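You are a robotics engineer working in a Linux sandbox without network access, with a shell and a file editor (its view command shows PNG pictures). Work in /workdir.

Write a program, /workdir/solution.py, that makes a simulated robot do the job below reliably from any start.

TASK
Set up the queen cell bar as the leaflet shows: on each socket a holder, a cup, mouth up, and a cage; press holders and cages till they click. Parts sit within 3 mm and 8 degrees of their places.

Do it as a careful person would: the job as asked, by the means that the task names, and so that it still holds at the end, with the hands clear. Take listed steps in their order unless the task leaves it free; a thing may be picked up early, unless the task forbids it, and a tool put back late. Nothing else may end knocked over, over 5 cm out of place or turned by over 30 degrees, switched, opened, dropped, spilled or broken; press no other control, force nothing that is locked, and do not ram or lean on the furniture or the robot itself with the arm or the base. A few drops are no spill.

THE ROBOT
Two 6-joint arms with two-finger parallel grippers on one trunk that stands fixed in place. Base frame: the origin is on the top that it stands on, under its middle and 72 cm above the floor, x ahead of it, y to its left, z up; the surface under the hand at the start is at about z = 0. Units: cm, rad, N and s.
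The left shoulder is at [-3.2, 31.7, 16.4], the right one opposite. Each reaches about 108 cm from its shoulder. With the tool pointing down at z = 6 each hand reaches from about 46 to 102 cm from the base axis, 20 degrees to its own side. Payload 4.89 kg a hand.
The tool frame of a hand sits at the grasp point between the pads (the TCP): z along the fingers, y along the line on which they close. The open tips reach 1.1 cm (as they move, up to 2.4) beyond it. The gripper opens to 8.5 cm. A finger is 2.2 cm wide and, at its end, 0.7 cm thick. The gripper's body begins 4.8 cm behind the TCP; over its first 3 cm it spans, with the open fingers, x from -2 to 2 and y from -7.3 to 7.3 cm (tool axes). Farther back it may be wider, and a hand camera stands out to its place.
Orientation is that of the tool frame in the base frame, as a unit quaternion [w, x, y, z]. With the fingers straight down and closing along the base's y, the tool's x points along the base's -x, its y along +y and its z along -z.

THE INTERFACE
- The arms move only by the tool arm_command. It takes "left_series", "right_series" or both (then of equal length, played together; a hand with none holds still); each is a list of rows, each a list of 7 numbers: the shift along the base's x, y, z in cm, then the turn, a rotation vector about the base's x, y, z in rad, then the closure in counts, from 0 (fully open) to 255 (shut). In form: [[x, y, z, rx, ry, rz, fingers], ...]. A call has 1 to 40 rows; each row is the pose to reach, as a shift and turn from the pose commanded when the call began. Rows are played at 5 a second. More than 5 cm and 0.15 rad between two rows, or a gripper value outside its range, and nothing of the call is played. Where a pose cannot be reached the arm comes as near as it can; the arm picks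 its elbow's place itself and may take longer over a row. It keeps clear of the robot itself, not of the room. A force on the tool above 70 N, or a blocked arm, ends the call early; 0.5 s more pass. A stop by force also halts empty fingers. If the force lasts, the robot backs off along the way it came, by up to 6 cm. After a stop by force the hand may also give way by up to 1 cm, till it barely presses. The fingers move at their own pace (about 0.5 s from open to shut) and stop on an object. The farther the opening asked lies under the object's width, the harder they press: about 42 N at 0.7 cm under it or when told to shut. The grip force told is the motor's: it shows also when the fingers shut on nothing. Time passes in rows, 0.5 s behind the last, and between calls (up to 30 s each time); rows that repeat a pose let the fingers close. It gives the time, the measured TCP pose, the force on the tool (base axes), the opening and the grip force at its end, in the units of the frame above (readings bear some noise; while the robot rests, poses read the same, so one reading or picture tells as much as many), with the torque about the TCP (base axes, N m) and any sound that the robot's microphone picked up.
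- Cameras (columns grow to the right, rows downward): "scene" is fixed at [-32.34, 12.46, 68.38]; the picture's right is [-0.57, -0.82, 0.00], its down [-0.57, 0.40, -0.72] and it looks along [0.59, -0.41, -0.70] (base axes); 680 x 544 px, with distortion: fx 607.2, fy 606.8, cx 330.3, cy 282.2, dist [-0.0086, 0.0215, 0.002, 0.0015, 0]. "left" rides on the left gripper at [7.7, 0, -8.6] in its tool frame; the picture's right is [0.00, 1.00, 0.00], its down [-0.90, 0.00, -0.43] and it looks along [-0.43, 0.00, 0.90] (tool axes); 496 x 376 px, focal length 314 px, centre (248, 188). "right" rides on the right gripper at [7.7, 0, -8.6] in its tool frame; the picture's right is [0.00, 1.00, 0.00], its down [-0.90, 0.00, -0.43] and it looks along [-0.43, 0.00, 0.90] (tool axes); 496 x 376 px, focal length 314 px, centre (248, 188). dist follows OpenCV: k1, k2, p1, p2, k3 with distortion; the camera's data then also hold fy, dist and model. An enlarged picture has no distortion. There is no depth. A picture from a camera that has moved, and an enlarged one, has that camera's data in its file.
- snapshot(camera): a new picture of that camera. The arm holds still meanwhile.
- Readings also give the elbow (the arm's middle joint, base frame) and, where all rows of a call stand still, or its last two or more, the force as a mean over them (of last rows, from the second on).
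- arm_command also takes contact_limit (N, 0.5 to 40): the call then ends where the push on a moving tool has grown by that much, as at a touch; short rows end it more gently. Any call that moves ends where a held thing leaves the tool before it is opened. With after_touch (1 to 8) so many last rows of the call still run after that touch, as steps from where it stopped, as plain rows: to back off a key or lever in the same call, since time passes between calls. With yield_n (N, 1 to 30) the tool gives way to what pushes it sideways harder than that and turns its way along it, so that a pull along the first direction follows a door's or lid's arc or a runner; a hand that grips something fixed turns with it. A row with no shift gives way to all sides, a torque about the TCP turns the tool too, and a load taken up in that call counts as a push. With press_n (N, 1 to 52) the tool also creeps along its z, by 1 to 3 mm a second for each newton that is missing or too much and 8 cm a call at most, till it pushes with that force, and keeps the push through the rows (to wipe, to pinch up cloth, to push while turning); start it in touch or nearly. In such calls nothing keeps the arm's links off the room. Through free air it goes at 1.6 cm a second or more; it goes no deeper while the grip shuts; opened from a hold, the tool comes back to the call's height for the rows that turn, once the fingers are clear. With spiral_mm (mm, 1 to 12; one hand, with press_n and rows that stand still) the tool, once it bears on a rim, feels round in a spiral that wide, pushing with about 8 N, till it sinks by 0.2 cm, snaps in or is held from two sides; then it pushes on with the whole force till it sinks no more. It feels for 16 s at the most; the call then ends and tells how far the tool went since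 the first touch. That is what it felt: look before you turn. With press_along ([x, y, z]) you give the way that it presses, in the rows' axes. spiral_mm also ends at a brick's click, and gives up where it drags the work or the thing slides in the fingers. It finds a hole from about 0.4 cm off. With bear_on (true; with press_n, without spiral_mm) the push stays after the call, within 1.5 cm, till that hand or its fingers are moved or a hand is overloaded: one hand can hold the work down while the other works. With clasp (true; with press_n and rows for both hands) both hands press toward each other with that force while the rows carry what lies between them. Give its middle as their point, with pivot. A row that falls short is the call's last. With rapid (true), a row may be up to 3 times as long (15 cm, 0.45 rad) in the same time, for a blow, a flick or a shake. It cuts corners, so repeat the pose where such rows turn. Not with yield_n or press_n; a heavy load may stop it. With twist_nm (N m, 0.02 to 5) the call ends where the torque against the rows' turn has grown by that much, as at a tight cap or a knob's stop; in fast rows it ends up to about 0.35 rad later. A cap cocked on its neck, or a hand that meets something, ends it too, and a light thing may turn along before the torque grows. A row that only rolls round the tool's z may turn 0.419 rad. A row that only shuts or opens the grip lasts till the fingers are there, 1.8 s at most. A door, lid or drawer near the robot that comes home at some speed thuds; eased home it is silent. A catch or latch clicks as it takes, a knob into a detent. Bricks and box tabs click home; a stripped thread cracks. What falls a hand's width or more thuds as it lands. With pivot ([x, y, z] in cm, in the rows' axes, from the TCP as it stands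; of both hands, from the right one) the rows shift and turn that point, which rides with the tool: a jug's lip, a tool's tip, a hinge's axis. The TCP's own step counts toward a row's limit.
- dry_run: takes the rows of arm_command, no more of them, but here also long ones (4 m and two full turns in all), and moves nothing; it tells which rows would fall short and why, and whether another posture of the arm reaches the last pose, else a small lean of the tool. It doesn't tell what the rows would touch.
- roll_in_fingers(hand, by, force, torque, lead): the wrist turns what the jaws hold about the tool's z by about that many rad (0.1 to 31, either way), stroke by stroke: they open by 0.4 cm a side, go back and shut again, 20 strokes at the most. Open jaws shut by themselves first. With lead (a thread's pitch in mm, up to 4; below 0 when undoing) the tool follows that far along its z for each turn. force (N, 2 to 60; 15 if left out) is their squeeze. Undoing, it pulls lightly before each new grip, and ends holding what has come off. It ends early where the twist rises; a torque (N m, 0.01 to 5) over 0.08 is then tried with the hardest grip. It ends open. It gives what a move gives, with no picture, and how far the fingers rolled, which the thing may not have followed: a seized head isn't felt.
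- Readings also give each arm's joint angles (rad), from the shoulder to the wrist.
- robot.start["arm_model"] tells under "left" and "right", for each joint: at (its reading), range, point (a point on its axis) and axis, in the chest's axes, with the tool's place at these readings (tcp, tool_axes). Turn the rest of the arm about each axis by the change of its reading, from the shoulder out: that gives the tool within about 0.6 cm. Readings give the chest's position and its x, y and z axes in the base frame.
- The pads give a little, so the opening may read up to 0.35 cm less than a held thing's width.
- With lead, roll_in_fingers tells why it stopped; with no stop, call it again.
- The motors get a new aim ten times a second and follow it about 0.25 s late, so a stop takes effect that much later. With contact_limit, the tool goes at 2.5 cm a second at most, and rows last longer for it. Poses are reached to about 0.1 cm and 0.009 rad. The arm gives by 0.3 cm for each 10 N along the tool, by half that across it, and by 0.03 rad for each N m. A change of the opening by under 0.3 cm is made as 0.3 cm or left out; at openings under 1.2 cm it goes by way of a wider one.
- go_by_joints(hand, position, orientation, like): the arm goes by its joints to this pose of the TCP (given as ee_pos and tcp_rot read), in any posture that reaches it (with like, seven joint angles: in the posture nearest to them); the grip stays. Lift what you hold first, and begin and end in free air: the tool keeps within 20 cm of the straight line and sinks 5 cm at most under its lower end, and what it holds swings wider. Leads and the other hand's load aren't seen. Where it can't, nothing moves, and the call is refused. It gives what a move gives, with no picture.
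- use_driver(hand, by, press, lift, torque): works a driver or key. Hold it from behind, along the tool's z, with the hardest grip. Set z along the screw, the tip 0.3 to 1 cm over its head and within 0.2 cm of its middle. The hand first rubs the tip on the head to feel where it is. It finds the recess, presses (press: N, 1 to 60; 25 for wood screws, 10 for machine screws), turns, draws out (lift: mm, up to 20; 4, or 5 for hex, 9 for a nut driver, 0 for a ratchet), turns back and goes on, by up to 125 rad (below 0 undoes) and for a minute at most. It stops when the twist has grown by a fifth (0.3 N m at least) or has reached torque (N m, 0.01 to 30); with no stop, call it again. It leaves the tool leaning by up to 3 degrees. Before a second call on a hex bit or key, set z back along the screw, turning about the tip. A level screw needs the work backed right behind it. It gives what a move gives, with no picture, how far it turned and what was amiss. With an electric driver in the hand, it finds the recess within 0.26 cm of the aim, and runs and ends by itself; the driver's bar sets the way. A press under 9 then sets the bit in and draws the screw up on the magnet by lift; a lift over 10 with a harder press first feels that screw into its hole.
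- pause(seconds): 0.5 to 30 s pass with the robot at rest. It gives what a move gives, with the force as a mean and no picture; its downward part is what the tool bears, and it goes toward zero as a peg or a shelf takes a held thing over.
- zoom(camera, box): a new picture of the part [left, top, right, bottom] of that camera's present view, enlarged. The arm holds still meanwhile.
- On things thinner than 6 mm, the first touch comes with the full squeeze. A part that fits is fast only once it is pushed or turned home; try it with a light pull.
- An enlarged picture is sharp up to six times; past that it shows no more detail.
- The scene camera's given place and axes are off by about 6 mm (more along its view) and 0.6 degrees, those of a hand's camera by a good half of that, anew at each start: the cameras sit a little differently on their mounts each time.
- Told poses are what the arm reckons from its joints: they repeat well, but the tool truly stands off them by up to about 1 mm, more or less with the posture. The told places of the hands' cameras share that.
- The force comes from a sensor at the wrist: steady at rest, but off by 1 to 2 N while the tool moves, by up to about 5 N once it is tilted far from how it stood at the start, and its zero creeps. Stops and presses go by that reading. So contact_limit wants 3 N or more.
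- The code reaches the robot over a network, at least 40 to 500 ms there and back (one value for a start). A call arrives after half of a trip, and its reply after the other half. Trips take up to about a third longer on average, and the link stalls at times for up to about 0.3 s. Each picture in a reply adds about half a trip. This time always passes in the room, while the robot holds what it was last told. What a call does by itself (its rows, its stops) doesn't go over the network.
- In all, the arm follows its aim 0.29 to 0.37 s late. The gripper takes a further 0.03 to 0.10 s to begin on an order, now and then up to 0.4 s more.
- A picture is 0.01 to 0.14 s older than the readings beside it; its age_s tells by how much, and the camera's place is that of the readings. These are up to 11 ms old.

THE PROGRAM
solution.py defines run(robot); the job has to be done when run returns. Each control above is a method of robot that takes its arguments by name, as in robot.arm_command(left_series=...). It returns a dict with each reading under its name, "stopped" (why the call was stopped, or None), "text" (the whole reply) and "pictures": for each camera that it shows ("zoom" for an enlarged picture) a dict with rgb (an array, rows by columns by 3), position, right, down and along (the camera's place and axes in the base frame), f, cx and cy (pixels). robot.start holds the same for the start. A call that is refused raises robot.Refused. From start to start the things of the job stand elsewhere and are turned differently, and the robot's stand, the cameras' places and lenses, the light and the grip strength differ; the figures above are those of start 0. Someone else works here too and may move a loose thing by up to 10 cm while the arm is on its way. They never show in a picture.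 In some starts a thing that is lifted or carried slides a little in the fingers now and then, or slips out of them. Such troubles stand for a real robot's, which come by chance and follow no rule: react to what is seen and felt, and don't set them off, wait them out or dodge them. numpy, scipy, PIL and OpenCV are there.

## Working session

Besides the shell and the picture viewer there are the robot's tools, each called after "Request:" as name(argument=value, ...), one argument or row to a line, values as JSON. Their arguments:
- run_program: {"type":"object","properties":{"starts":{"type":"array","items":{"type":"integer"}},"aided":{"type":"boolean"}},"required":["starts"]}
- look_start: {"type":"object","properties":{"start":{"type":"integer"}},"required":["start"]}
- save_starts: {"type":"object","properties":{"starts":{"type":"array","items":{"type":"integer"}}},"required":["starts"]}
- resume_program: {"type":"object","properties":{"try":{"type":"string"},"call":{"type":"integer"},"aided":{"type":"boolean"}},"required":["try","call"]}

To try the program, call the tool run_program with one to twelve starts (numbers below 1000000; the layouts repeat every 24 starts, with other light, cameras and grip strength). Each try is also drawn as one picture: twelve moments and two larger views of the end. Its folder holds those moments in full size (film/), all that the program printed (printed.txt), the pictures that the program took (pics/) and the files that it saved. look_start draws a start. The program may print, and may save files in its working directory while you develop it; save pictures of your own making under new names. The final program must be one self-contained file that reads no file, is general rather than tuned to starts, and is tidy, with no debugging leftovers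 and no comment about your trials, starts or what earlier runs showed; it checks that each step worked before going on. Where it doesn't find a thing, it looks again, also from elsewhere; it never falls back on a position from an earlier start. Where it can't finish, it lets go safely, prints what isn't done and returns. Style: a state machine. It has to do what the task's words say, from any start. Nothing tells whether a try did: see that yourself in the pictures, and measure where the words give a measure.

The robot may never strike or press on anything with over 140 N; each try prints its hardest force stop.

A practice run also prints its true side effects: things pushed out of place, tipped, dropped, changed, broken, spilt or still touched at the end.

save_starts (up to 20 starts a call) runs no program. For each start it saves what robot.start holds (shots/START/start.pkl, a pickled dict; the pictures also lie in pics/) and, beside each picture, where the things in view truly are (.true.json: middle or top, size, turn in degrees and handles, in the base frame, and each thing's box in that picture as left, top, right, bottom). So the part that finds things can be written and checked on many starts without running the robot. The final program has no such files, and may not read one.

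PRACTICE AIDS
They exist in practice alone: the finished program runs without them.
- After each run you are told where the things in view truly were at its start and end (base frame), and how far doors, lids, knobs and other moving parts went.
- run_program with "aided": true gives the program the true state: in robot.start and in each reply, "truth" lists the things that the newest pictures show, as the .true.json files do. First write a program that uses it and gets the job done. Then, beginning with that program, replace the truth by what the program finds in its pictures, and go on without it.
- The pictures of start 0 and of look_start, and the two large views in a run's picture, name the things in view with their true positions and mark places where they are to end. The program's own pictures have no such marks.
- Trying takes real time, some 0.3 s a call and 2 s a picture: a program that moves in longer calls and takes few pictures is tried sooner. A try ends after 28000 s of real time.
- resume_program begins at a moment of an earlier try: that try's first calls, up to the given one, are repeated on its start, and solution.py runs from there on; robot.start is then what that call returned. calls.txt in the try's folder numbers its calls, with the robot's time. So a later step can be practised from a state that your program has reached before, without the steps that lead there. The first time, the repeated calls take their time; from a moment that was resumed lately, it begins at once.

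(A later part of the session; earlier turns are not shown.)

```bash
cd /workdir && cat src/00_head.py src/30_vision.py
```

```text
"""Sets up a queen cell bar: a holder on every socket, then the cups, then the cages.

The hand cameras find the things by their colours and measure them by fitting
their outlines. A model of the arms and the bench picks a hand, a grip and a
clear way for each part. A state machine (class Job) runs and checks the steps.
Lengths are in cm, angles in rad, forces in N; a pose is a 4 x 4 matrix.
"""
from copy import copy
from dataclasses import dataclass, replace
from enum import Enum, auto

import cv2
import numpy as np
from scipy.optimize import least_squares
from scipy.spatial.transform import Rotation

UP = np.array([0.0, 0.0, 1.0])


# ------------------------------------------------------------------ the things

@dataclass(frozen=True)
class Kind:
    """A kind of part: a tube whose axis points up once it is mounted."""
    name: str
    radius: float
    length: float
    bore: float     # radius of its mouth
    bevel: float    # of the edge at its lower end
    seat: float     # height of its lower end when it is home
    entry: float    # ... when it comes level with what is on the socket
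    caught: float   # ... when that guides it
    bare: float     # length of its lower end that the fingers have to leave free
    squeeze: float  # how far under its width the fingers are told to close
    press: float    # hardest push that the grip passes on; zero if it doesn't click


HOLDER = Kind("holder", radius=0.9, length=2.0, bore=0.615, bevel=0.0,
              seat=3.7, entry=4.5, caught=4.7, bare=0.55, squeeze=0.8, press=10.0)
CUP = Kind("cup", radius=0.6, length=1.6, bore=0.475, bevel=0.13,
           seat=5.0, entry=5.7, caught=5.4, bare=0.7, squeeze=0.3, press=0.0)
CAGE = Kind("cage", radius=1.35, length=6.6, bore=1.1, bevel=0.0,
            seat=2.9, entry=6.6, caught=5.56, bare=2.2, squeeze=0.8, press=36.0)
STEPS = (HOLDER, CUP, CAGE)
HOLDER_CHAMFER = 0.13
MOST_FAILURES = 6  # with one part, before it is left

SOCKETS = (-9.0, -3.0, 3.0, 9.0)  # along the bar, from its middle
BAR_HALF_LENGTH, BAR_HALF_WIDTH, BAR_TOP = 17.0, 1.4, 2.6
PLATE_HALF_LENGTH, PLATE_TOP, PEG_TOP = 1.59, 2.88, 4.5
CRADLE = (17.6, 4.0, 1.2)  # half length, half width, height
BAR_BLOCKS = (  # middle along the bar, half length, half width, height
    (0.0, *CRADLE), (0.0, BAR_HALF_LENGTH, BAR_HALF_WIDTH, PLATE_TOP),
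    (-12.8, 1.9, 2.5, 3.0), (12.8, 1.9, 2.5, 3.0),
    (-14.4, 0.5, 1.4, 7.2), (14.4, 0.5, 1.4, 7.2))
BENCH = (-66.0, -38.0), (66.0, 50.0)  # the bench that the cradle is screwed to, in the bar's frame
BENCH_BORDER = 3.5                    # which is as yellow as a cage
WALL_BEHIND_BAR = 50.0
LEAFLET_HALF_WIDTH, LEAFLET_DEPTH, LEAFLET_HEIGHT = 21.0, 19.3, 26.5
LEAFLET_SLOPE = np.radians(62)


@dataclass(eq=False)
class Part:
    """A part: its middle and its axis, which points to the end that goes on top."""
    kind: Kind
    centre: np.ndarray
    axis: np.ndarray
    known: bool = False  # whether it has been seen which end is which
    looks: int = 0       # how often that has been tried
    failures: float = 0

    def along(self, height):
        """The point of the axis that lies so far from the lower end."""
        return self.centre + np.multiply.outer(height - self.kind.length / 2, self.axis)

    def ring(self, height, radius, angles, toward=(0.48, 0.6, 0.64)):
        """Points around the axis; the angles count from the side that faces the given way."""
        side = unit(np.cross(self.axis, toward))
        return self.along(height) + radius * swing(np.cross(side, self.axis), side, angles)

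    def hull(self, margin=0.0):
        return np.vstack([self.ring(height, self.kind.radius + margin, circle(16))
                          for height in (-margin, self.kind.length + margin)])

    def moved(self, pose):
        return replace(self, centre=place(pose, self.centre), axis=pose[:3, :3] @ self.axis)

    def span(self, jaws=(0.0, 1.0, 0.0)):
        """Its width between jaws that close along this line."""
        return self.kind.length if abs(self.axis @ jaws) > 0.7 else 2 * self.kind.radius

    @property
    def lying(self):
        return abs(self.axis[2]) < 0.7

    @property
    def in_doubt(self):
        return not self.known and self.looks < 3


# -------------------------------------------------------------------- geometry

def norm(vectors):
    return np.sqrt(dot(vectors, vectors))


def dot(a, b):
    return np.einsum("...i,...i->...", a, b)


def unit(vectors):
    return vectors / np.maximum(norm(vectors), 1e-9)[..., None]


def level(yaw):
    """The level unit vector with this bearing."""
    return np.stack([np.cos(yaw), np.sin(yaw), np.zeros_like(yaw)], -1)


def bearing(vector):
    return np.arctan2(vector[..., 1], vector[..., 0])


def swing(first, second, angle):
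    """The vector that has turned by this angle from the first toward the second."""
    angle = np.asarray(angle)[..., None]
    return np.cos(angle) * first + np.sin(angle) * second


def make_pose(axes, position):
    shape = np.broadcast_shapes(np.shape(axes)[:-2], np.shape(position)[:-1])
    pose = np.tile(np.eye(4), shape + (1, 1))
    pose[..., :3, :3], pose[..., :3, 3] = axes, position
    return pose


def flat_pose(x, y, yaw):
    return make_pose(Rotation.from_rotvec(yaw * UP).as_matrix(), [x, y, 0.0])


def small_pose(shift_and_turn):
    return make_pose(Rotation.from_rotvec(shift_and_turn[3:]).as_matrix(), shift_and_turn[:3])


def shifted(pose, shift):
    return make_pose(pose[..., :3, :3], pose[..., :3, 3] + shift)


def place(pose, points):
    """Points that are given in the frame of a pose, in the frame around it."""
    return np.asarray(points) @ pose[:3, :3].T + pose[:3, 3]


def local(pose, points):
    return (points - pose[:3, 3]) @ pose[:3, :3]


def difference(poses, origin):
    """Shifts and rotation vectors that lead from the origin to the poses."""
    turn = Rotation.from_matrix(poses[..., :3, :3] @ origin[:3, :3].T).as_rotvec()
    return np.concatenate([poses[..., :3, 3] - origin[:3, 3], turn], -1)


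def tool_axes(yaw, tilt):
    """A tool whose jaws close level. Its camera is on the side of the bearing
    yaw, and the fingers swing from straight down toward that side by tilt."""
    side = level(np.asarray(yaw, float))
    x, z = swing(side, UP, tilt), swing(-UP, side, tilt)
    return np.stack([x, np.cross(z, x), z], -1)


def circle(count):
    return np.linspace(0, 2 * np.pi, count, endpoint=False)


def grid(*values):
    """Every combination of the values, one in each row."""
    return np.stack(np.meshgrid(*values, indexing="ij"), -1).reshape(-1, len(values)).astype(float)


# -------------------------------------------------------------------- pictures

class Picture:
    """A hand camera's picture; pose is the camera's (x right, y down, z along)."""

    def __init__(self, data, pose, screens=(), bench_colour=0.0):
        self.rgb = cv2.GaussianBlur(data["rgb"].astype(np.float32), (0, 0), 0.7)
        self.focal, self.centre = data["f"], np.array([data["cx"], data["cy"]]) - 0.5
        self.size = np.array(self.rgb.shape[1::-1])
        self.pose, self.eye = pose, pose[:3, 3]
        self.screens = np.reshape(screens, (-1, 4))  # balls that hide what is behind them
        self.bench_colour = bench_colour
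        red, green, blue = np.moveaxis(np.log(self.rgb + 10), -1, 0)
        self.colour = np.float32(np.stack([red - green, green - blue, green], -1) - bench_colour)

    def pixels(self, points):
        seen = local(self.pose, points)
        return self.centre + self.focal * seen[..., :2] / np.maximum(seen[..., 2:], 0.1)

    def scale(self, point):
        """Pixels to a cm at this point."""
        return self.focal / max(local(self.pose, point)[2], 1.0)

    def at_height(self, pixels, height):
        rays = (pixels - self.centre) / self.focal @ self.pose[:3, :2].T + self.pose[:3, 2]
        return self.eye + rays * (height - self.eye[2]) / np.minimum(rays[..., 2:], -0.05)

    def shows(self, points, margin=0.05):
        pixels = self.pixels(points)
        free = to_capsule(self.screens[:, :3], self.eye, points, self.screens[:, 3]) > margin
        return ((pixels > 3) & (pixels < self.size - 4)).all(-1) & free.all(-1)

    def read(self, image, points):
        return sample(image, self.pixels(points))

    def cover(self, *bodies):
        """The pixels that convex bodies with these corners cover."""
        mask = np.zeros(self.rgb.shape[:2], np.uint8)
        for corners in bodies:
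            if (local(self.pose, corners)[:, 2] > 1.0).any():
                pixels = np.clip(self.pixels(corners), -2e4, 2e4)
                cv2.fillConvexPoly(mask, cv2.convexHull(np.round(pixels).astype(np.int32)), 1)
        return mask > 0

    def balance(self, bench):
        """Takes the colour of these pixels for the bench's, if there are enough of them."""
        offset = np.median(self.colour[bench], 0) if bench.mean() > 0.05 else 0.0
        self.colour -= offset
        self.bench_colour = self.bench_colour + offset
        return self.bench_colour

    def pale(self):
        redness, _, brightness = np.moveaxis(self.colour, -1, 0)
        return (redness < -0.05) & (brightness > 0.0)

    def coloured_like(self, kind):
        """The pixels that have the colour of this kind of part."""
        redness, yellowness, brightness = np.moveaxis(self.colour, -1, 0)
        if kind is CAGE:
            return (yellowness + 0.5 * brightness > 0.27) & (redness < 0.1)
        if kind is CUP:
            return (redness + 0.1 * brightness > 0.1) & (yellowness > 0.1)
        green, step = self.rgb[..., 1], int(0.4 * self.focal / self.eye[2]) + 1
        around = cv2.resize(cv2.medianBlur(np.uint8(green[::step, ::step]), 17), green.shape[::-1])
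        return (redness < -0.05) & (redness > -0.35) & (yellowness < 0.05) & (green > 1.1 * around)

    def relief(self, part):
        """The image in which a part's outline stands out; a cage's holes are filled in."""
        if part.kind is not CAGE:
            return self.rgb
        size = 2 * int(0.3 * self.scale(part.centre)) + 3
        yellow = np.clip(self.rgb @ np.float32([-0.6, 2.0, -1.6]), 0, None)
        disc = cv2.getStructuringElement(cv2.MORPH_ELLIPSE, (size, size))
        return cv2.morphologyEx(yellow, cv2.MORPH_CLOSE, disc)[..., None]


def sample(image, pixels):
    places = np.float32(pixels).reshape(len(np.atleast_2d(pixels)), -1, 2)
    values = cv2.remap(np.float32(image), places, None, cv2.INTER_LINEAR, borderMode=cv2.BORDER_REPLICATE)
    return values.reshape(pixels.shape[:-1] + image.shape[2:])


# ------------------------------------------------------------ fitting outlines

def dashes(points):
    """A line through points, as pairs of points."""
    return np.stack([points[:-1], points[1:]], 1)


def straight(start, end, count):
    return dashes(np.linspace(start, end, count + 1))


def projected(picture, outline):
    """Middles and normals of an outline's dashes in a picture."""
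    ends = picture.pixels(outline)
    return ends.mean(1), unit((ends[:, 1] - ends[:, 0])[:, ::-1] * (1, -1))


def best_shift(image, middles, normals, reach, blur):
    """The shift, of at most reach pixels, that lays most dashes on edges, and their share."""
    step = max(blur / 1.2, 1.0)
    offsets = step * np.arange(-int(reach / step) - 1, int(reach / step) + 2)
    shifts = grid(offsets, offsets)
    smooth = cv2.GaussianBlur(image, (0, 0), blur).reshape(image.shape)
    ahead, behind = (sample(smooth, (middles + side * blur * normals)[:, None] + shifts) for side in (1, -1))
    contrast = norm(ahead - behind)
    scores = (contrast / (contrast + 15.0)).mean(0) * (1 - 0.08 * (norm(shifts) / offsets[-1]) ** 2)
    return shifts[scores.argmax()], scores.max()


def nearest_edges(image, middles, normals, reach):
    """How far along its normal each dash is from an edge, and that edge's contrast."""
    offsets = np.arange(-reach - 1.5, reach + 1.6, 0.5)
    sideways = np.multiply.outer(normals[:, ::-1] * (1, -1), [-1.5, 0.0, 1.5]).swapaxes(1, 2)
    pixels = (middles[:, None] + sideways)[:, :, None] + offsets[:, None] * normals[:, None, None]
    profile = sample(image, pixels).mean(1)
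    slope, offsets = norm(profile[:, 2:] - profile[:, :-2]), offsets[2:-2]
    before, here, after = slope[:, :-2], slope[:, 1:-1], slope[:, 2:]
    merit = np.sqrt(here) * ((here >= before) & (here > after)) * np.exp(-(offsets / reach) ** 2)
    best = np.arange(len(middles)), merit.argmax(1)
    between = (after - before)[best] / np.maximum(2 * here - before - after, 1e-6)[best]
    return offsets[best[1]] + 0.25 * np.clip(between, -1, 1), here[best] * (merit[best] > 0)


def fit_pose(views, outline, guess, spread, slack):
    """Moves a pose until its outline lies on the edges in the views (picture, image).

    outline(pose, picture) gives the dashes in the pose's own frame, spread how far each of
    its three shifts and turns may be off, slack how far to search. Gives the pose and the
    share of the outline that was found.
    """
    spread, values, found = np.array(spread), np.zeros(6), 0.0

    def pose_at(values):
        return guess @ small_pose(values * spread)

    def misses(values):
        pose = pose_at(values)
        return np.concatenate([dot(picture.pixels(place(pose, points)) - aims, normals)
                               for picture, points, aims, normals in matches] + [0.5 * values] * 6)

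    for reach in (None, 7.0, 5.0, 3.0, 3.0, 2.0):
        pose, matches, shown = pose_at(values), [], 0
        for picture, image in views:
            lines = outline(pose, picture)
            lines = lines[picture.shows(place(pose, lines.mean(1)))]
            if len(lines) < 12:
                continue
            points, scale = lines.mean(1), picture.scale(place(pose, lines.mean((0, 1))))
            middles, normals = projected(picture, place(pose, lines))
            shown += len(lines)
            if reach is None:
                shift, _ = best_shift(image, middles, normals, slack * scale, 1.2 + 0.02 * scale)
                matches += [(picture, points, middles + shift, way) for way in np.eye(2)]
            else:
                offsets, contrast = nearest_edges(image, middles, normals, reach)
                aims, sharp = middles + offsets[:, None] * normals, contrast > 2.5
                matches.append((picture, points[sharp], aims[sharp], normals[sharp]))
        if not shown:
            return guess, 0.0
        result = least_squares(misses, values, loss="cauchy", f_scale=(reach or 200.0) / 3, max_nfev=12)
        values, found = result.x, (abs(result.fun[:-36]) < 1.3).sum() / shown
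    return pose_at(values), found


def pad_outline(_pose, _picture):
    """Edges of the fully opened fingers' pads, in the tool frame."""
    lines = np.vstack([
        straight((1.1, 4.935, -2.4), (1.1, 4.935, 0.6), 10), straight((1.1, 4.425, -2.4), (1.1, 4.425, 0.6), 10),
        straight((-1.1, 4.275, -2.1), (-1.1, 4.275, 0.5), 10), straight((-0.6, 4.275, 1.14), (0.6, 4.275, 1.14), 8),
< truncated lines 353-371 >
    return np.column_stack([across, up * np.cos(LEAFLET_SLOPE), up * np.sin(LEAFLET_SLOPE)])


def leaflet_outline(_pose, _picture):
    corners = leaflet_face([-LEAFLET_HALF_WIDTH, LEAFLET_HALF_WIDTH], [0.0, 22.0])
    return np.vstack([straight(corners[a], corners[b], 16) for a, b in ((0, 1), (0, 2), (2, 3))])


def tube_outline(part, eye):
    """What the eye sees of a part's rims and flanks."""
    kind, sight = part.kind, eye - part.centre
    height = sight @ part.axis + kind.length / 2
    flank = np.arccos(min(kind.radius / max(norm(np.cross(sight, part.axis)), 1e-6), 1.0))
    lines = []
    for end, facing in ((0.0, height < 0), (kind.length, height > kind.length)):
        first, last = (flank, 2 * np.pi + (-flank if kind is CAGE else flank)) if facing else (-flank, flank)
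        angles = np.linspace(first, last, int(5 * (last - first)) + 1)
        edge = (kind.bevel, kind.radius) if unit(sight) @ part.axis > 0.7 else (0.0, kind.radius - kind.bevel / 2)
        lines.append(dashes(part.ring(*((end, kind.radius) if end else edge), angles, sight)))
        if facing and end and part.known and kind is not CAGE:
            lines.append(dashes(part.ring(end - HOLDER_CHAMFER * (kind is HOLDER), kind.bore, angles, sight)))
    count = int(10 * norm(np.cross(unit(sight), part.axis)))
    for angle in (-flank, flank):
        for low, high in ((0.1, 1.0), (5.6, 6.4)) if kind is CAGE else ((0.1, kind.length - 0.1),):
            lines.append(straight(*part.ring(np.array([low, high]), kind.radius - 0.015, angle, sight), count))
    return np.vstack(lines)


def fit_part(picture, part, axes, spread, slack):
    """The part as the picture shows it, moved along and about these axes, and the share found."""
    guess = make_pose(axes, part.centre)
    own = part.moved(np.linalg.inv(guess))
    pose, found = fit_pose([(picture, picture.relief(part))],
                           lambda pose, _: tube_outline(own, local(pose, picture.eye)), guess, spread, slack)
    return own.moved(pose), found


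# -------------------------------------------------------------- finding things

def best_fit(fits):
    return max(fits, key=lambda fit: fit[1], default=(None, 0.0))


def find_pads(pictures, tool):
    """Where the tool seems to be in pictures of its open fingers, and the share found."""
    views = [(picture, picture.rgb) for picture in pictures]
    sight = unit(tool[:3, 3] - pictures[0].eye)
    spread = (0.5, 0.5, 0.5, 0.008, 0.008, 0.008)
    pose, _ = best_fit(fit_pose(views, pad_outline, shifted(tool, depth * sight), spread, 1.1)
                       for depth in np.linspace(-0.9, 0.9, 7))
    return fit_pose(views, pad_outline, make_pose(tool[:3, :3], pose[:3, 3]), spread, 0.05)


def find_bar(picture):
    """The pose at which the bar's pattern of pale and dark patches fits best, and how well."""
    pitch, middle = 0.4, picture.at_height(picture.centre, BAR_TOP)
    across, along = np.meshgrid(pitch * np.arange(-7, 8), pitch * np.arange(-42, 43))
    wood = (abs(across) < BAR_HALF_WIDTH) & (abs(along) < 15.0)
    pattern = np.float32(wood & (abs(along[..., None] - SOCKETS).min(-1) > PLATE_HALF_LENGTH))
    steps = pitch * np.arange(-150, 151)
    plane = grid(steps, steps, [BAR_TOP]).reshape(len(steps), -1, 3)
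    best = None, 0.0
    for yaw in np.radians(np.arange(-180, 0, 3)):
        points = place(flat_pose(*middle[:2], yaw), plane)
        match = cv2.matchTemplate(picture.read(picture.rgb[..., 1], points), pattern, cv2.TM_CCOEFF_NORMED)
        points = points[42:-42, 7:-7]
        for end in (-12.0, 12.0):
            pixels = picture.pixels(points + end * level(yaw))
            match[((pixels < 0) | (pixels > picture.size)).any(-1)] = 0
        if match.max() > best[1]:
            best = flat_pose(*points.reshape(-1, 3)[match.argmax(), :2], yaw), match.max()
    return best


def find_leaflet(pictures, bar):
    """The leaflet's pose, from its pale face and the bench around it, or None."""
    width = LEAFLET_HALF_WIDTH
    inside = leaflet_face(np.linspace(1.2 - width, width - 1.2, 9), [1.2, 8.0, 16.0])
    outside = np.vstack([grid(np.linspace(-width, width, 12), [-1.5], [0]),
                         leaflet_face([-width - 1.5, width + 1.5], [0.0, 2.0, 4.0, 6.0])])
    poses = np.array([bar @ flat_pose(*values) for values in grid(
        np.arange(-36, 37, 1.5), np.arange(8, 42, 1.5), np.radians(np.arange(-40, 41, 4)))])
    points = np.vstack([inside, outside]) @ poses[:, :3, :3].swapaxes(1, 2) + poses[:, None, :3, 3]
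    scores = 0.0
    for picture in pictures:
        votes = np.where(picture.pale(), 1.0, -1.0) * (picture.colour[..., 2] > -1.0)
        scores += picture.read(np.pad(votes[1:-1, 1:-1], 1), points) @ np.r_[[1] * len(inside), [-1] * len(outside)]
    pose, found = fit_pose([(picture, picture.rgb) for picture in pictures], leaflet_outline,
                           poses[scores.argmax()], (2, 2, 0, 0, 0, 0.1), 1.0)
    return pose if found > 0.4 else None


def find_skeps(pictures, bar):
    """Columns (foot, radius, height) around the large straw-coloured things on the bench."""
    along, across = np.arange(-70, 71, 1.5), np.arange(-40, WALL_BEHIND_BAR, 1.5)
    points = place(bar, grid(along, across, [8.0])).reshape(len(along), -1, 3)
    votes = 0
    for picture in pictures:
        size = int(7.0 * picture.focal / picture.eye[2]) | 1
        redness, yellowness, brightness = np.moveaxis(cv2.blur(picture.colour, (5, 5)), -1, 0)
        straw = np.uint8((yellowness + 0.7 * np.minimum(brightness, 0) > 0.2) & (redness < 0.2))
        straw = cv2.morphologyEx(straw, cv2.MORPH_OPEN, cv2.getStructuringElement(cv2.MORPH_ELLIPSE, (size, size)),
                                 borderType=cv2.BORDER_CONSTANT, borderValue=0)
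        votes += picture.shows(points) * np.where(picture.read(straw, points) > 0.5, 1.0, -0.9)
    count, labels = cv2.connectedComponents(np.uint8(votes > 0))
    circles = [cv2.minEnclosingCircle(np.float32(points[labels == label][:, :2])) for label in range(1, count)]
    return [(np.array(foot), 0.85 * radius, 1.5 * radius) for foot, radius in circles if radius > 5.5]


def resting(kind, spot, axis):
    """A part that stands or lies on the spot."""
    return Part(kind, spot + UP * (kind.length / 2 if abs(axis[2]) > 0.7 else kind.radius), axis)


def colour_share(picture, part):
    """How much of the place where the part should show has its colour."""
    inside = picture.cover(part.hull())
    return picture.coloured_like(part.kind)[inside].sum() / max(inside.sum(), 1)


def stands_out(picture, part):
    """The share of a part's silhouette along which it differs from what is around it."""
    ways, middle = level(circle(48))[:, :2], picture.pixels(part.centre)
    extents = ((picture.pixels(part.hull()) - middle) @ ways.T).max(0)
    edge = middle + ways * (extents / np.maximum(ways @ ways.T, 1e-6)).min(1)[:, None]
    step = 0.1 * picture.scale(part.centre) * ways
    change = sample(picture.colour, edge + step) - sample(picture.colour, edge - step)
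    shown = picture.shows(picture.at_height(edge, part.centre[2]))
    return (norm(change * (2.0, 1.5, 1.0)) > 0.15)[shown].sum() / max(shown.sum(), 30)


def fit_resting(picture, part, slack):
    """Measures a part that rests on something, and rates how well it is seen."""
    ends = (1, -1) if part.kind is CUP and not part.known and part.lying else (1,)
    guesses = [replace(part, axis=end * swing(part.axis, np.cross(UP, part.axis), turn))
               for turn in ((0.0, -0.06, 0.06) if part.lying else (0.0,)) for end in ends]
    spread = (1, 1, 0, 0, 0, 0.3 * part.lying)
    seen, found = best_fit(fit_part(picture, guess, np.eye(3), spread, slack) for guess in guesses)
    seen.axis *= np.sign(seen.axis @ part.axis)
    if part.kind is CAGE:
        return seen, found * (colour_share(picture, seen) > 0.35)
    distinct = stands_out(picture, seen) * (colour_share(picture, seen) > 0.3)
    return seen, found * (distinct > 0.75) + 0.12 * (distinct > 0.95)


def fit_held(picture, part, jaws, slack):
    """Measures a part between jaws that close along this line; it may have slid or swung in them."""
    axes = np.column_stack([np.cross(jaws, part.axis), jaws, part.axis])
    across = unit(np.cross(jaws, picture.eye - part.centre))
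    fits = [fit_part(picture, replace(part, centre=part.centre + slide * across), axes,
                     (0.4, 0.05, 0.4, 0, 0, 0), 0.12) for slide in np.arange(-slack, slack + 0.1, 0.2)]
    slid = max(fits, key=lambda fit: fit[1] - 0.15 * norm(fit[0].centre - part.centre))
    swung = fit_part(picture, slid[0], axes, (0.4, 0.05, 0.4, 0, 0.05, 0), 0.12)
    return swung if swung[1] > slid[1] + 0.2 else slid


def fit_seated(picture, part):
    """Measures a part on its socket, where it may be too high or askew."""
    upright = fit_part(picture, part, np.eye(3), (0.02, 0.02, 0.6, 0.02, 0.02, 0), 0.7)
    if upright[1] > 0.8:
        return upright
    fits = [upright]
    for axis in [unit(UP + 0.27 * side) for side in level(circle(8))]:
        guess = replace(part, centre=part.along(0.3) + part.kind.length / 2 * axis, axis=axis)
        seen, found = fit_part(picture, guess, np.eye(3), (0.05, 0.05, 0.3, 0.1, 0.1, 0), 0.5)
        fits.append((seen, found - 0.15))
    return best_fit(fits)


def find_part(picture, kind, point, room):
    """The part that stands or lies in the direction of the point, and how well it is seen."""
    image, scale = picture.relief(Part(kind, point, UP)), picture.scale(point)
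    pixel, fits = picture.pixels(point), []
    for floor in room.floors(point, 4.0):
        guesses = []
        for axis in [UP, *level(circle(15) / 2)]:
            height = resting(kind, floor * UP, axis).centre[2]
            guess = Part(kind, picture.at_height(pixel, height), axis)
            if floor in room.floors(guess.centre, 0.5 * kind.length):
                outline = projected(picture, tube_outline(guess, picture.eye))
                shift, score = best_shift(image, *outline, 0.45 * kind.length * scale,
                                          1.0 + 0.02 * kind.length * scale)
                guess.centre = picture.at_height(pixel + shift, height)
                guesses.append((score + 0.3 * (not guess.lying), guess))
        for _, guess in sorted(guesses, key=lambda guess: -guess[0])[:4]:
            part, found = fit_resting(picture, guess, 0.1)
            if floor in room.floors(part.centre) and (kind is CAGE or stands_out(picture, part) > 0.93):
                fits.append((part, found - 0.05 * (part.lying != (kind is CAGE))))
    return best_fit(fits)


def likely_pixels(picture, room, kind, also_on_bar):
    """The pixels that may show a loose part of this kind that isn't known yet."""
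    known = [part for part in room.mounted_parts() + room.loose if part.kind in (kind, CAGE)]
    mask = picture.coloured_like(kind) & ~picture.cover(*(part.hull(0.6) for part in known))
    bar = picture.cover(*room.bar_corners(0.3))
    if kind is CAGE:
        pixels = np.argwhere(mask)[:, ::-1]
        mask[mask] = room.on_bench(picture.at_height(pixels, 0.0), BENCH_BORDER)
    if kind is CAGE or not (mask & bar).any():
        return mask
    glow = picture.colour.sum(-1)
    brighter = glow > np.median(glow[bar & mask if kind is CUP else bar]) + 0.4 * (kind is CUP)
    on_bar = np.uint8(mask & brighter & also_on_bar)
    return mask & ~bar | (cv2.morphologyEx(on_bar, cv2.MORPH_OPEN, np.ones((2, 2))) > 0)


def largest_patch(picture, mask, kind):
    """The middle and the pixels of the largest patch that may be such a part, or None."""
    scale = picture.focal / picture.eye[2]
    size = int(0.6 * scale) | 1
    closed = cv2.morphologyEx(np.uint8(mask), cv2.MORPH_CLOSE, np.ones((size, size), np.uint8))
    _, labels, stats, middles = cv2.connectedComponentsWithStats(closed)
    for label in 1 + np.argsort(-stats[1:, cv2.CC_STAT_AREA]):
        point = picture.at_height(middles[label], 1.4)
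        area = stats[label, cv2.CC_STAT_AREA] / picture.scale(point) ** 2 / (2 * kind.radius * kind.length)
        if 0.15 < area < 5.0:
            return point, labels == label
    return None


def open_bench(picture, room):
    """The pixels in which nothing large hides the bench."""
    width, height = picture.size // 4
    points = picture.at_height(4 * grid(range(height), range(width))[:, ::-1] + 1.5, 1.4)
    free = picture.shows(points, 0.3) & room.on_bench(points) & (unit(picture.eye - points)[:, 2] > 0.6)
    free[free] = room.in_sight(picture.eye, points[free])
    return cv2.resize(np.uint8(free).reshape(height, width), picture.size, interpolation=cv2.INTER_NEAREST) > 0


def has_wide_bore(picture, holder):
    """Whether a holder's near end takes a cup, or has the narrower bore for a peg; None if unsure."""
    radii = np.arange(0.52, 0.66, 0.005)
    angles = np.add.outer([-np.pi / 2, np.pi / 2], np.linspace(-0.3, 0.3, 13))
    rims = holder.ring(HOLDER.length - HOLDER_CHAMFER, radii[:, None, None, None], angles,
                       picture.eye - holder.centre)
    slopes = abs(np.gradient(picture.read(picture.colour[..., 2], rims).mean(2), axis=0))
    bores = radii[slopes.argmax(0)]
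    if bores.max() < 0.578 and slopes.max(0).min() > 0.016:
        return False
    return True if bores.min() > 0.583 else None


def is_hollow(picture, part):
    """Whether the near end of a cup or a cage is hollow rather than flat; None if unsure."""
    def shades(radii, angles):
        return np.log(picture.read(picture.rgb[..., 0], part.ring(kind.length, radii, angles)) + 10)

    kind = part.kind
    radii, angles = grid(kind.bore * np.linspace(0.2, 0.75 if kind is CUP else 1.0, 8), circle(36)).T
    face = shades(radii[:, None], angles)
    slopes = np.column_stack([radii * np.cos(angles), radii * np.sin(angles), np.ones_like(radii)])
    roughness = np.std(face - slopes @ np.linalg.lstsq(slopes, face, rcond=None)[0])
    if kind is CAGE:
        return None if 0.032 < roughness < 0.048 else roughness > 0.04
    rim = np.median(shades(kind.bore + 0.035, circle(36)) - shades(kind.bore - 0.065, circle(36)))
    if rim > 0.1 and roughness > 0.015:
        return True
    return False if rim < 0.05 and roughness < 0.02 else None


def with_ends_told(picture, part):
    """The part with its axis toward its top, if the picture shows which end is near."""
    kind = part.kind
    turned = replace(part, axis=part.axis * np.sign((picture.eye - part.centre) @ part.axis))
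    if (unit(picture.eye - turned.along(kind.length)) @ turned.axis < 0.4
            or not picture.shows(turned.ring(kind.length, kind.bore, circle(12))).all()):
        return part
    answer = has_wide_bore(picture, turned) if kind is HOLDER else is_hollow(picture, turned)
    if answer is None:
        return part
    is_top = answer != (kind is CAGE)
    return replace(turned, axis=turned.axis if is_top else -turned.axis, known=True)
```

```bash
cd /workdir && cat src/50_job.py
```

```text
# --------------------------------------------------------------------- the job

WELL_SEEN = 0.65    # share of its outline that has to be found of a new part
STILL_THERE = 0.55  # ... and of one that is where it is expected
MOST_ROUNDS = 110   # of choosing a part or recovering
MOST_TILT = np.radians(7.5)
TIP_PUSH = 52.0     # hardest push with the finger tips


class State(Enum):
    GET_READY = auto()
    FIND_BAR = auto()
    FIND_LEAFLET = auto()
    SEARCH = auto()
    CHOOSE = auto()
    INSPECT = auto()
    APPROACH = auto()
    PICK = auto()
    ALIGN = auto()
    INSERT = auto()
    RELEASE = auto()
    VERIFY = auto()
    PUSH_HOME = auto()
    REVIEW = auto()
    PUT_DOWN = auto()
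    RECOVER = auto()
    LET_GO = auto()
    FINISH = auto()
    DONE = auto()


class Job:
    """The state machine: each state is the method of its name, which returns the next state."""

    def __init__(self, robot):
        self.robot = robot
        self.hands = [Hand(robot, "left"), Hand(robot, "right")]
        self.room = Room([hand.arm for hand in self.hands])
        self.hand = self.hands[0]  # the one at work
        self.grip = None           # of the part in work
        self.overviews = []
        self.lost = []             # parts that were not where they had been seen
        self.search_from = None
        self.sweeps = 0            # searches in a row that left a part unfound
        self.rounds = 0
        self.attempts = 0          # of the present step with the part in work
        self.reviewed = 0          # steps of the leaflet that have been looked over
        self.unloaded = 0.0        # the force reading in free air

    def run(self):
        state = State.GET_READY
        while state is not State.DONE:
            try:
                state = getattr(self, state.name.lower())()
            except (Interrupted, self.robot.Refused) as trouble:
                print(f"{state.name} was interrupted: {trouble}")
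                state = State.RECOVER
        for index, count in enumerate(self.room.mounted):
            lacking = ", ".join(kind.name for kind in STEPS[count:])
            print(f"Socket {index + 1}:", f"not done: {lacking}" if lacking else "complete")

    # Moving

    def move(self, hand, joints, opening=None):
        way = None if np.isnan(joints).any() else self.room.route(hand.arm, joints, hand.width, hand.held)
        if way is None:
            hand.arm.shun(hand.arm.forward(joints))
            raise Interrupted("there is no clear way")
        hand.follow(way, opening)

    def rest(self, hand):
        posture = rest_posture(self.room, hand.arm)
        if travel(hand.arm, posture) > 0.2:
            self.move(hand, posture, FULL_OPENING)

    def use(self, arm):
        """Gives the work to this arm; the other one makes way."""
        for hand in self.hands:
            if hand.arm is arm:
                self.hand = hand
            else:
                self.rest(hand)

    def look_at(self, target, distance, directions=(UP,), tolerance=0.6):
        """Brings a hand's camera to a view of the target; tells whether that has worked."""
        views = [(*with_other_at_rest(self.room, hand.arm, viewing_posture, hand.mount, target,
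                                      distance, directions, tolerance), hand) for hand in self.hands]
        cost, joints, hand = min(views, key=lambda view: view[0] + (view[2] is not self.hand))
        if not np.isfinite(cost):
            return False
        try:
            self.use(hand.arm)
            self.move(hand, joints, FULL_OPENING)
        except Interrupted as trouble:
            print(f"A view was given up: {trouble}")
            return False
        return True

    def over_socket(self, height):
        """The tool pose that holds the part on the socket's axis, its lower end at this height."""
        held = self.hand.held
        axes = tool_axes(bearing(self.grip.target[:3, 0]), lean_of(held.axis))
        return holding_poses(held, axes, self.room.socket(self.grip.socket, height))

    def push(self, limit, lowest):
        """Pushes straight down in small steps till it clicks, then eases off."""
        hand, clicked, start = self.hand, self.hand.clicked, self.hand.pose
        self.grip.pressed = True
        for _ in range(24):
            load = hand.force - self.unloaded
            if hand.clicked != clicked or load[2] > limit or hand.pose[2, 3] < lowest:
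                break
            aside = 0.008 * load[:2] - 0.7 * (hand.pose - start)[:2, 3]
            step = np.clip((limit - load[2]) / 45, 0.12, 0.3)
            hand.nudge(np.r_[aside * (norm(aside) > 0.04), -step])
        for _ in range(4):
            load = hand.force - self.unloaded
            if load[2] < 2.5:
                break
            hand.nudge(load[2] / 28 * UP)

    # Measuring

    def measure_bar(self, picture, slack):
        """Corrects the bar's pose by this picture; tells whether the bar was seen."""
        picture.screens = np.vstack([picture.screens, *map(part_balls, self.room.mounted_parts())])
        pose, found = fit_pose([(picture, picture.rgb)], bar_outline, self.room.bar,
                               (slack, slack, 0, 0, 0, 0.02 * slack), slack)
        if found > 0.5:  # the more level the view, the less it tells about the bar's distance
            ahead, doubt = level(bearing(picture.pose[:3, 2])), max(1 - (picture.pose[2, 2] / 0.8) ** 2, 0)
            self.room.bar = shifted(pose, doubt * ((self.room.bar - pose)[:3, 3] @ ahead) * ahead)
        return found > 0.5

    def measure_socket(self):
        """Measures the bar from over the socket, or from farther back if the fingers hide it."""
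        hand, room = self.hand, self.room
        for back in (0.0, 2.5, 5.0):
            pose = self.over_socket(hand.held.kind.entry + OVER_SOCKET + 0.5 * back)
            joints = hand.arm.solve(shifted(pose, -back * level(bearing(pose[:3, 0]))))
            if not back or room.clearance(hand.arm, joints, hand.width, hand.held) > 0:
                self.move(hand, joints)
                picture = hand.shoot(room.around_socket(self.grip.socket))
                picture.screens = np.vstack([picture.screens, part_balls(hand.held.moved(hand.pose))])
                if self.measure_bar(picture, 0.5):
                    return True
        return False

    def measure_seated(self, index, kind):
        """The part of this kind on a socket, from the present view; None if it isn't seen."""
        part = self.room.seated(index, kind)
        picture = self.hand.shoot(np.vstack([part.hull(0.8), self.room.around_socket(index)]))
        seen, found = fit_seated(picture, part)
        placed = norm((seen.centre - part.centre)[:2]) < 0.7 and seen.axis[2] > np.cos(0.5)
        if found > STILL_THERE and placed and colour_share(picture, seen) > 0.35:
            return with_ends_told(picture, seen)
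        return None

    def look_for_seated(self, index, kind):
        """The same, but before it gives None it also looks from two other places."""
        room = self.room
        beside_bar = [unit(UP + side * room.bar[:3, 1]) for side in (0.8, -0.8)]
        seen = self.measure_seated(index, kind)
        for distance in (28.0, 21.0):
            if seen is None and self.look_at(room.socket(index, kind.entry), distance, beside_bar, 0.35):
                self.measure_bar(self.hand.shoot(room.around_socket(index)), 0.5)
                seen = self.measure_seated(index, kind)
                if seen is None:
                    self.hand.arm.shun(self.hand.pose)
        return seen

    def take_stock(self, also_on_bar=False):
        """Brings the list of loose parts up to date; gives the picture and its view of the bench."""
        room, hand = self.room, self.hand
        picture = hand.shoot()
        bench = open_bench(picture, room)
        bare = bench & ~picture.cover(*room.bar_corners(0.3), *(p.hull() for p in room.mounted_parts()))
        hand.bench_colour = picture.balance(bare)
        room.loose = [part for part in room.loose if not picture.read(bare, part.hull()).all()
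                      or colour_share(picture, part) > (0.35 if part.kind is CAGE else 0.08)]
        for kind in reversed(STEPS):
            mask = likely_pixels(picture, room, kind, also_on_bar and room.missing(kind) > 0) & bench
            for _ in range(7):
                patch = largest_patch(picture, mask, kind)
                if patch is None:
                    break
                part = self.examine(picture, kind, patch[0])
                if part is None or picture.read(bench, part.hull()).mean() < 0.5:
                    mask &= ~patch[1]
                else:
                    room.loose = [other for other in room.loose if not overlap(other, part)] + [part]
                    mask &= ~picture.cover(part.hull(0.6))
        return picture, bench

    def examine(self, picture, kind, point):
        """The part of this kind that an enlarged picture shows around a point, or None."""
        corners = (0.7 * kind.length + 0.8) * grid((-1, 1), (-1, 1)) @ picture.pose[:3, :2].T
        close = self.hand.shoot(point + corners)
        part, found = find_part(close, kind, point, self.room)
        if found < WELL_SEEN or any(overlap(part, other) for other in self.room.mounted_parts()):
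            return None
        part.failures = max((old.failures for old in self.lost if overlap(old, part)), default=0)
        return with_ends_told(close, part) if part.lying and kind is CAGE else part

    def sweep(self, spots, reach):
        """While a part is lacking, looks at the spots that are within reach; gives those not seen."""
        direction = unit(UP + 0.5 * level(2.4 * self.sweeps) * bool(self.sweeps))
        while len(spots) and self.room.lacks_parts() and norm((spots[0] - self.search_from)[:2]) < reach:
            unseen = norm(spots - spots[0]) > 3.5
            if self.look_at(spots[0], 36.0 if self.sweeps else 48.0, [direction], 0.8):
                picture, bench = self.take_stock()
                unseen &= picture.read(cv2.erode(np.uint8(bench), np.ones((11, 11))), spots) < 0.5
            spots = spots[unseen]
        return spots

    def sweep_cradle(self):
        """While a part is lacking, looks closely along both sides of the bar."""
        room = self.room
        spots = grid([-11.0, 0.0, 11.0], [-2.5, 2.5], [BAR_TOP])
        for spot in spots[np.argsort(norm(spots - local(room.bar, self.search_from)))]:
            direction = unit(UP + 0.16 * spot[1] * room.bar[:3, 1])
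            if room.lacks_parts() and self.look_at(place(room.bar, spot), 26.0, [direction], 0.3):
                self.take_stock(also_on_bar=True)

    # Setbacks

    def fail(self, weight=1.0):
        self.grip.part.failures += weight

    def lose(self, near):
        """Gives up what was known of the part in work, so that it is looked for."""
        self.fail()
        self.lost.append(self.grip.part)
        self.room.loose = [part for part in self.room.loose if part is not self.grip.part]
        self.hand.held, self.grip, self.search_from = None, None, near
        return State.SEARCH

    # The states

    def get_ready(self):
        """Raises the hands and finds how their cameras sit."""
        for hand in self.hands:
            for roll in (0.0, 0.7, -0.7):
                self.move(hand, rest_posture(self.room, hand.arm) + (0, 0, 0, 0, 0, roll), FULL_OPENING)
                if hand.calibrate():
                    break
            self.overviews.append((hand, hand.shoot()))
        return State.FIND_BAR

    def find_bar(self):
        finds = [(*find_bar(picture), picture) for _, picture in self.overviews]
        for spot in grid([25, 50], [0, -25, 25], [BAR_TOP]):
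            if best_fit(finds)[1] < 0.7 and self.look_at(spot, 62.0):
                picture = self.hand.shoot()
                self.overviews.append((self.hand, picture))
                finds.append((*find_bar(picture), picture))
        for self.room.bar, match, picture in sorted(finds, key=lambda find: -find[1]):
            if match > 0.6 and self.measure_bar(picture, 1.0):
                self.search_from = self.room.bar[:3, 3]
                return State.FIND_LEAFLET
        print("The bar was not found.")
        self.room.bar = None
        return State.FINISH

    def find_leaflet(self):
        """Finds the leaflet's stand and other large things, to keep clear of them."""
        room = self.room
        around_bar = place(room.bar, grid((-45, 45), (-20, 12), [0]))
        for spot in place(room.bar, grid([0, 25, -25], [10], [2])):
            if self.look_at(spot, 62.0):
                self.overviews.append((self.hand, self.hand.shoot()))
            for hand, picture in self.overviews:
                hand.bench_colour = picture.balance(picture.cover(around_bar))
            pictures = [picture for _, picture in self.overviews if picture.bench_colour.any()]
            room.leaflet, room.bulky = find_leaflet(pictures, room.bar), find_skeps(pictures, room.bar)
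            if room.leaflet is not None:
                break
        return State.SEARCH

    def search(self):
        """Looks the bench over, outward from search_from, till every part is accounted for."""
        room = self.room
        spots = grid(*(np.arange(low + 2, high, 3) for low, high in zip(*BENCH)), [1.4])
        order = np.argsort(norm((spots - local(room.bar, self.search_from)) * (1, 1.6, 0)))
        spots = place(room.bar, spots[order])
        spots = spots[room.to_furniture(spots) > 0]
        if self.lost or self.sweeps:
            spots = self.sweep(spots, 18.0)
            self.sweep_cradle()
        self.sweep(spots, np.inf)
        self.sweeps = self.sweeps + 1 if room.lacks_parts() else 0
        return State.CHOOSE

    def choose(self):
        """Picks the next part of the leaflet's first unfinished step, and a grip for it."""
        room, self.grip = self.room, None
        self.rounds += 1
        if self.rounds > MOST_ROUNDS:
            return State.FINISH
        if min(room.mounted) > self.reviewed:
            return State.REVIEW
        for kind in STEPS:
            sockets = room.sockets_for(kind)
            if not sockets:
                continue
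            parts = [part for part in room.loose if part.kind is kind and part.failures < MOST_FAILURES]
            parts = [part for part in parts if part.centre[2] > PEG_TOP] or parts
            unsure = [part for part in parts if part.in_doubt and (part.lying or part.failures)]
            if unsure:
                nearest = min(unsure, key=lambda part: norm(part.centre - self.hand.pose[:3, 3]))
                self.grip = Grip(self.hand.arm, nearest)
                return State.INSPECT
            self.grip = best_grip(room, self.hand.arm, parts, sockets)
            if self.grip is not None:
                return State.APPROACH
            for part in parts:
                part.failures = MOST_FAILURES
            if room.missing(kind) > 0 and self.sweeps < 3:
                return State.SEARCH
        return State.FINISH

    def inspect(self):
        """Looks into one end of a lying part."""
        part = self.grip.part
        part.looks += 1
        if self.look_at(part.centre, 25.0, [unit(UP + side * part.axis) for side in (1.2, -1.2)], 0.3):
            picture = self.hand.shoot(part.hull(1.6))
            seen, found = fit_resting(picture, part, 0.7)
            seen = with_ends_told(picture, seen)
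            if found < STILL_THERE or not seen.known:
                self.hand.arm.shun(self.hand.pose)
            if found < STILL_THERE:
                return self.lose(part.centre)
            part.centre, part.axis, part.known = seen.centre, seen.axis, seen.known
        return State.CHOOSE

    def approach(self):
        """Goes to just before the grip, and checks that the part and its neighbours haven't moved."""
        room, grip, part = self.room, self.grip, self.grip.part
        self.use(grip.arm)
        self.move(self.hand, grip.arm.solve(shifted(grip.pose, grip.approach)), grip.opening)
        planned_gap = room.clearance(grip.arm, grip.arm.solve(grip.pose), grip.opening, skip=part)
        self.take_stock()
        picture = self.hand.shoot(part.hull(1.6))
        seen, found = fit_resting(picture, part, 0.7)
        if part not in room.loose or found < STILL_THERE:
            grip.arm.shun(grip.pose)
            return self.lose(part.centre)
        turn = np.cross(part.axis, seen.axis)[2]
        grip.pose = flat_pose(*seen.centre[:2], turn) @ flat_pose(*-part.centre[:2], 0.0) @ grip.pose
        if norm(seen.centre - part.centre) > 0.8 or abs(turn) > 0.15:
            seen.known = False
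        seen = with_ends_told(picture, seen)
        as_planned = seen.axis @ part.axis > 0 and (seen.known or not seen.in_doubt and (not seen.lying or grip.socket is None))
        part.centre, part.axis, part.known = seen.centre, seen.axis, seen.known
        gap = room.clearance(grip.arm, grip.arm.solve(grip.pose), grip.opening, skip=part)
        if as_planned and gap > min(planned_gap, 0.0) - 0.05:
            return State.PICK
        self.fail(0.5)
        return State.CHOOSE

    def pick(self):
        """Takes the part, checks that the fingers feel it and the camera sees it, and lifts it."""
        hand, grip, kind = self.hand, self.grip, self.grip.part.kind
        hand.glide(grip.pose, 0.5, contact_limit=6.0)
        if norm(hand.pose[:3, 3] - grip.pose[:3, 3]) < 0.35:
            held = grip.part.moved(np.linalg.inv(hand.pose))
            squared = (0, 1, 0) if held.span() == kind.length else (1, 0, 1)
            hand.held = replace(held, centre=held.centre * (1, 0, 1), axis=unit(held.axis * squared))
            hand.set_opening(held.span() - kind.squeeze)
        if not hand.holding():
            hand.arm.shun(grip.pose)
            hand.set_opening(grip.opening)
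            hand.glide(shifted(grip.pose, grip.approach), 1.5)
            return self.lose(grip.part.centre)
        self.room.loose.remove(grip.part)
        self.attempts, hand.clicked = 0, False
        if grip.socket is not None:
            hand.seen_held = hand.see_held(hand.held, 0.2) or hand.held
        hand.glide(shifted(grip.pose, grip.approach), 1.5)
        if not hand.holding():
            return State.RECOVER
        return State.PUT_DOWN if grip.socket is None else State.ALIGN

    def align(self):
        """Brings the part over the socket, and measures both till they are in line."""
        hand, index, kind = self.hand, self.grip.socket, self.grip.part.kind
        for _ in range(3 if self.measure_socket() else 0):
            hand.glide(self.over_socket(kind.entry + OVER_SOCKET))
            if not hand.holding():
                return State.RECOVER
            before, seen = hand.held, hand.track_held()
            seated = hand.arm.solve(self.over_socket(kind.seat))
            if (spare_depth(hand.held, np.eye(4)[None]) < 0
                    or self.room.clearance(hand.arm, seated, hand.width, skip=index) < -0.1):
                break
            if seen and hand.held is before:
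                return State.INSERT
        hand.arm.shun(hand.pose)
        self.fail()
        return State.PUT_DOWN

    def insert(self):
        """Lowers the part, feels for the way in if it meets a rim, and presses as the grip allows."""
        hand, kind = self.hand, self.grip.part.kind
        for _ in range(8):
            miss = (self.room.socket(self.grip.socket) - hand.lower_end()) * (1, 1, 0)
            if norm(miss) < (0.035 if kind is HOLDER else 0.06):
                break
            hand.nudge(0.6 * miss)
        self.unloaded = hand.force
        if hand.holding():
            hand.descend(hand.lower_end()[2] - kind.seat)
        if hand.holding() and kind.caught < hand.lower_end()[2] < kind.caught + 0.5:
            hand.play(np.zeros((2, 6)), press_n=6.0, spiral_mm=3.0, press_along=[0.0, 0.0, -1.0])
        if not hand.holding():
            return State.RECOVER
        if hand.lower_end()[2] > kind.caught:
            hand.glide(self.over_socket(kind.entry + OVER_SOCKET))
            self.attempts += 1
            self.fail(0.4)
            return State.ALIGN if self.attempts < 2 else State.PUT_DOWN
        if kind.press:
            self.push(kind.press, self.over_socket(kind.seat - 0.4)[2, 3])
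        return State.RELEASE

    def release(self):
        hand, kind = self.hand, self.grip.part.kind
        hand.held, self.attempts = None, 0
        hand.set_opening(2 * kind.radius + 1.0)
        hand.glide(shifted(hand.pose, (HOVER + 1.0) * UP), 1.5)
        return State.VERIFY

    def verify(self):
        """A part is mounted when it is seen upright on its seat and, if it should, has clicked."""
        room, grip, index, kind = self.room, self.grip, self.grip.socket, self.grip.part.kind
        clicked = any(hand.clicked and hand.arm is grip.arm for hand in self.hands)
        room.unfinished.add(index)
        seen = self.look_for_seated(index, kind)
        room.unfinished.remove(index)
        if seen is None:
            return self.lose(room.socket(index))
        self.attempts += 1
        offset, grip.part.axis = seen.centre - room.seated(index, kind).centre, seen.axis
        down, overturned = offset[2] < (0.45 if clicked else 0.3), seen.axis[2] < 0
        home = down and seen.axis[2] > np.cos(MOST_TILT) and (clicked or not kind.press)
        if home or clicked and self.attempts > 2:
            room.mounted[index] += 1
        elif overturned and down or not grip.pressed and (overturned or norm(offset[:2]) > 0.35):
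            spot = np.r_[seen.centre[:2], kind.seat if down else kind.entry]
            room.loose.append(replace(resting(kind, spot, seen.axis), failures=grip.part.failures + 1))
        else:
            room.unfinished.add(index)
            return State.PUSH_HOME if self.attempts <= 4 else State.CHOOSE
        return State.CHOOSE

    def push_home(self):
        """Sets the finger tips on the part's top, draws it upright, and presses."""
        self.use(self.grip.arm)
        hand, room, index, kind = self.hand, self.room, self.grip.socket, self.grip.part.kind
        opening = 0.7 * (kind is HOLDER)
        yaws = circle(24)
        poses = make_pose(tool_axes(yaws, 0 * yaws), room.socket(index, kind.seat + kind.length + PAD_TIP))
        joints = hand.arm.solve(poses)
        gaps = room.clearance(hand.arm, joints, opening, skip=index)
        home = poses[np.argmin(tightness(gaps) + travel(hand.arm, joints) + reluctance(hand.arm, joints))]
        askew = 1.6 * self.grip.part.axis * (1, 1, 0) * (0 < self.grip.part.axis[2] < np.cos(0.06))
        self.move(hand, hand.arm.solve(shifted(home, 2.5 * UP + askew)), opening)
        self.unloaded = hand.force
        hand.descend(2.5)
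        if askew.any():
            hand.nudge(-askew)
        if kind.press:
            self.push(TIP_PUSH, home[2, 3] - 0.5)
        hand.glide(shifted(home, HOVER * UP), 1.5, 2 * kind.radius + 1.5)
        return State.VERIFY

    def review(self):
        """After each step of the leaflet: checks that its part is still on every socket."""
        room = self.room
        beside_bar = [unit(UP + side * room.bar[:3, 1]) for side in (0.8, -0.8)]
        self.look_at(place(room.bar, [0, 0, PEG_TOP]), 28.0, beside_bar, 0.35)
        for index, count in enumerate(room.mounted):
            if self.look_for_seated(index, STEPS[count - 1]) is None:
                room.mounted[index] -= 1
                self.search_from = room.socket(index)
        self.reviewed = min(room.mounted)
        return State.SEARCH

    def put_down(self):
        """Brings the held part to an open place, to be taken anew."""
        hand, grip = self.hand, self.grip
        if grip.socket is not None or grip.target is None:
            pivoted = np.cross(hand.held.axis, grip.part.axis @ grip.pose[:3, :3])[1]
            tilt = lean_of(grip.pose[2, :3]) + pivoted
            places = resting_places(self.room, hand.arm, hand.held, tilt, hand.pose[:3, 3])
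            grip.socket, grip.target, hand.held.known = None, next(places, grip.pose), False
        target, grip.target = grip.target, None
        self.move(hand, hand.arm.solve(shifted(target, HOVER * UP)))
        return State.LET_GO

    def let_go(self):
        """Lowers the held part straight down till it rests on something, and opens the fingers."""
        hand, kind = self.hand, self.grip.part.kind
        part = hand.held.moved(hand.pose)
        spot = part.centre * (1, 1, 0)
        hand.glide(resting_poses(hand.held, hand.pose[None, :3, :3], spot)[0], 0.35, contact_limit=4.0)
        axis = unit(part.axis * ((1, 1, 0) if part.lying else UP))
        self.room.loose.append(replace(resting(kind, spot, axis), known=part.known,
                                       failures=self.grip.part.failures + 0.5))
        hand.set_opening(hand.held.span() + 1.5)
        hand.held, self.grip = None, None
        hand.glide(shifted(hand.pose, HOVER * UP), 1.5)
        return State.CHOOSE

    def recover(self):
        """After a stop or a failed grip: sets down what is still held, looks for what is not."""
        hand, room, grip = self.hand, self.room, self.grip
        self.rounds += 1
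        if self.rounds > MOST_ROUNDS + 10:
            return State.DONE
        if room.bar is None:
            return State.GET_READY
        if grip is None:
            return State.CHOOSE
        self.fail()
        if grip.part in room.loose:
            return State.CHOOSE
        if hand.holding():
            self.attempts += 1
            return State.PUT_DOWN if self.attempts < 6 else State.LET_GO
        if grip.socket in room.unfinished:
            return State.VERIFY
        if grip.socket is not None and norm((hand.pose[:3, 3] - room.socket(grip.socket))[:2]) < 4.0:
            return State.RELEASE
        hand.set_opening(grip.opening)
        return self.lose(hand.pose[:3, 3])

    def finish(self):
        for hand in self.hands:
            self.rest(hand)
        return State.DONE


def run(robot):
    Job(robot).run()
```

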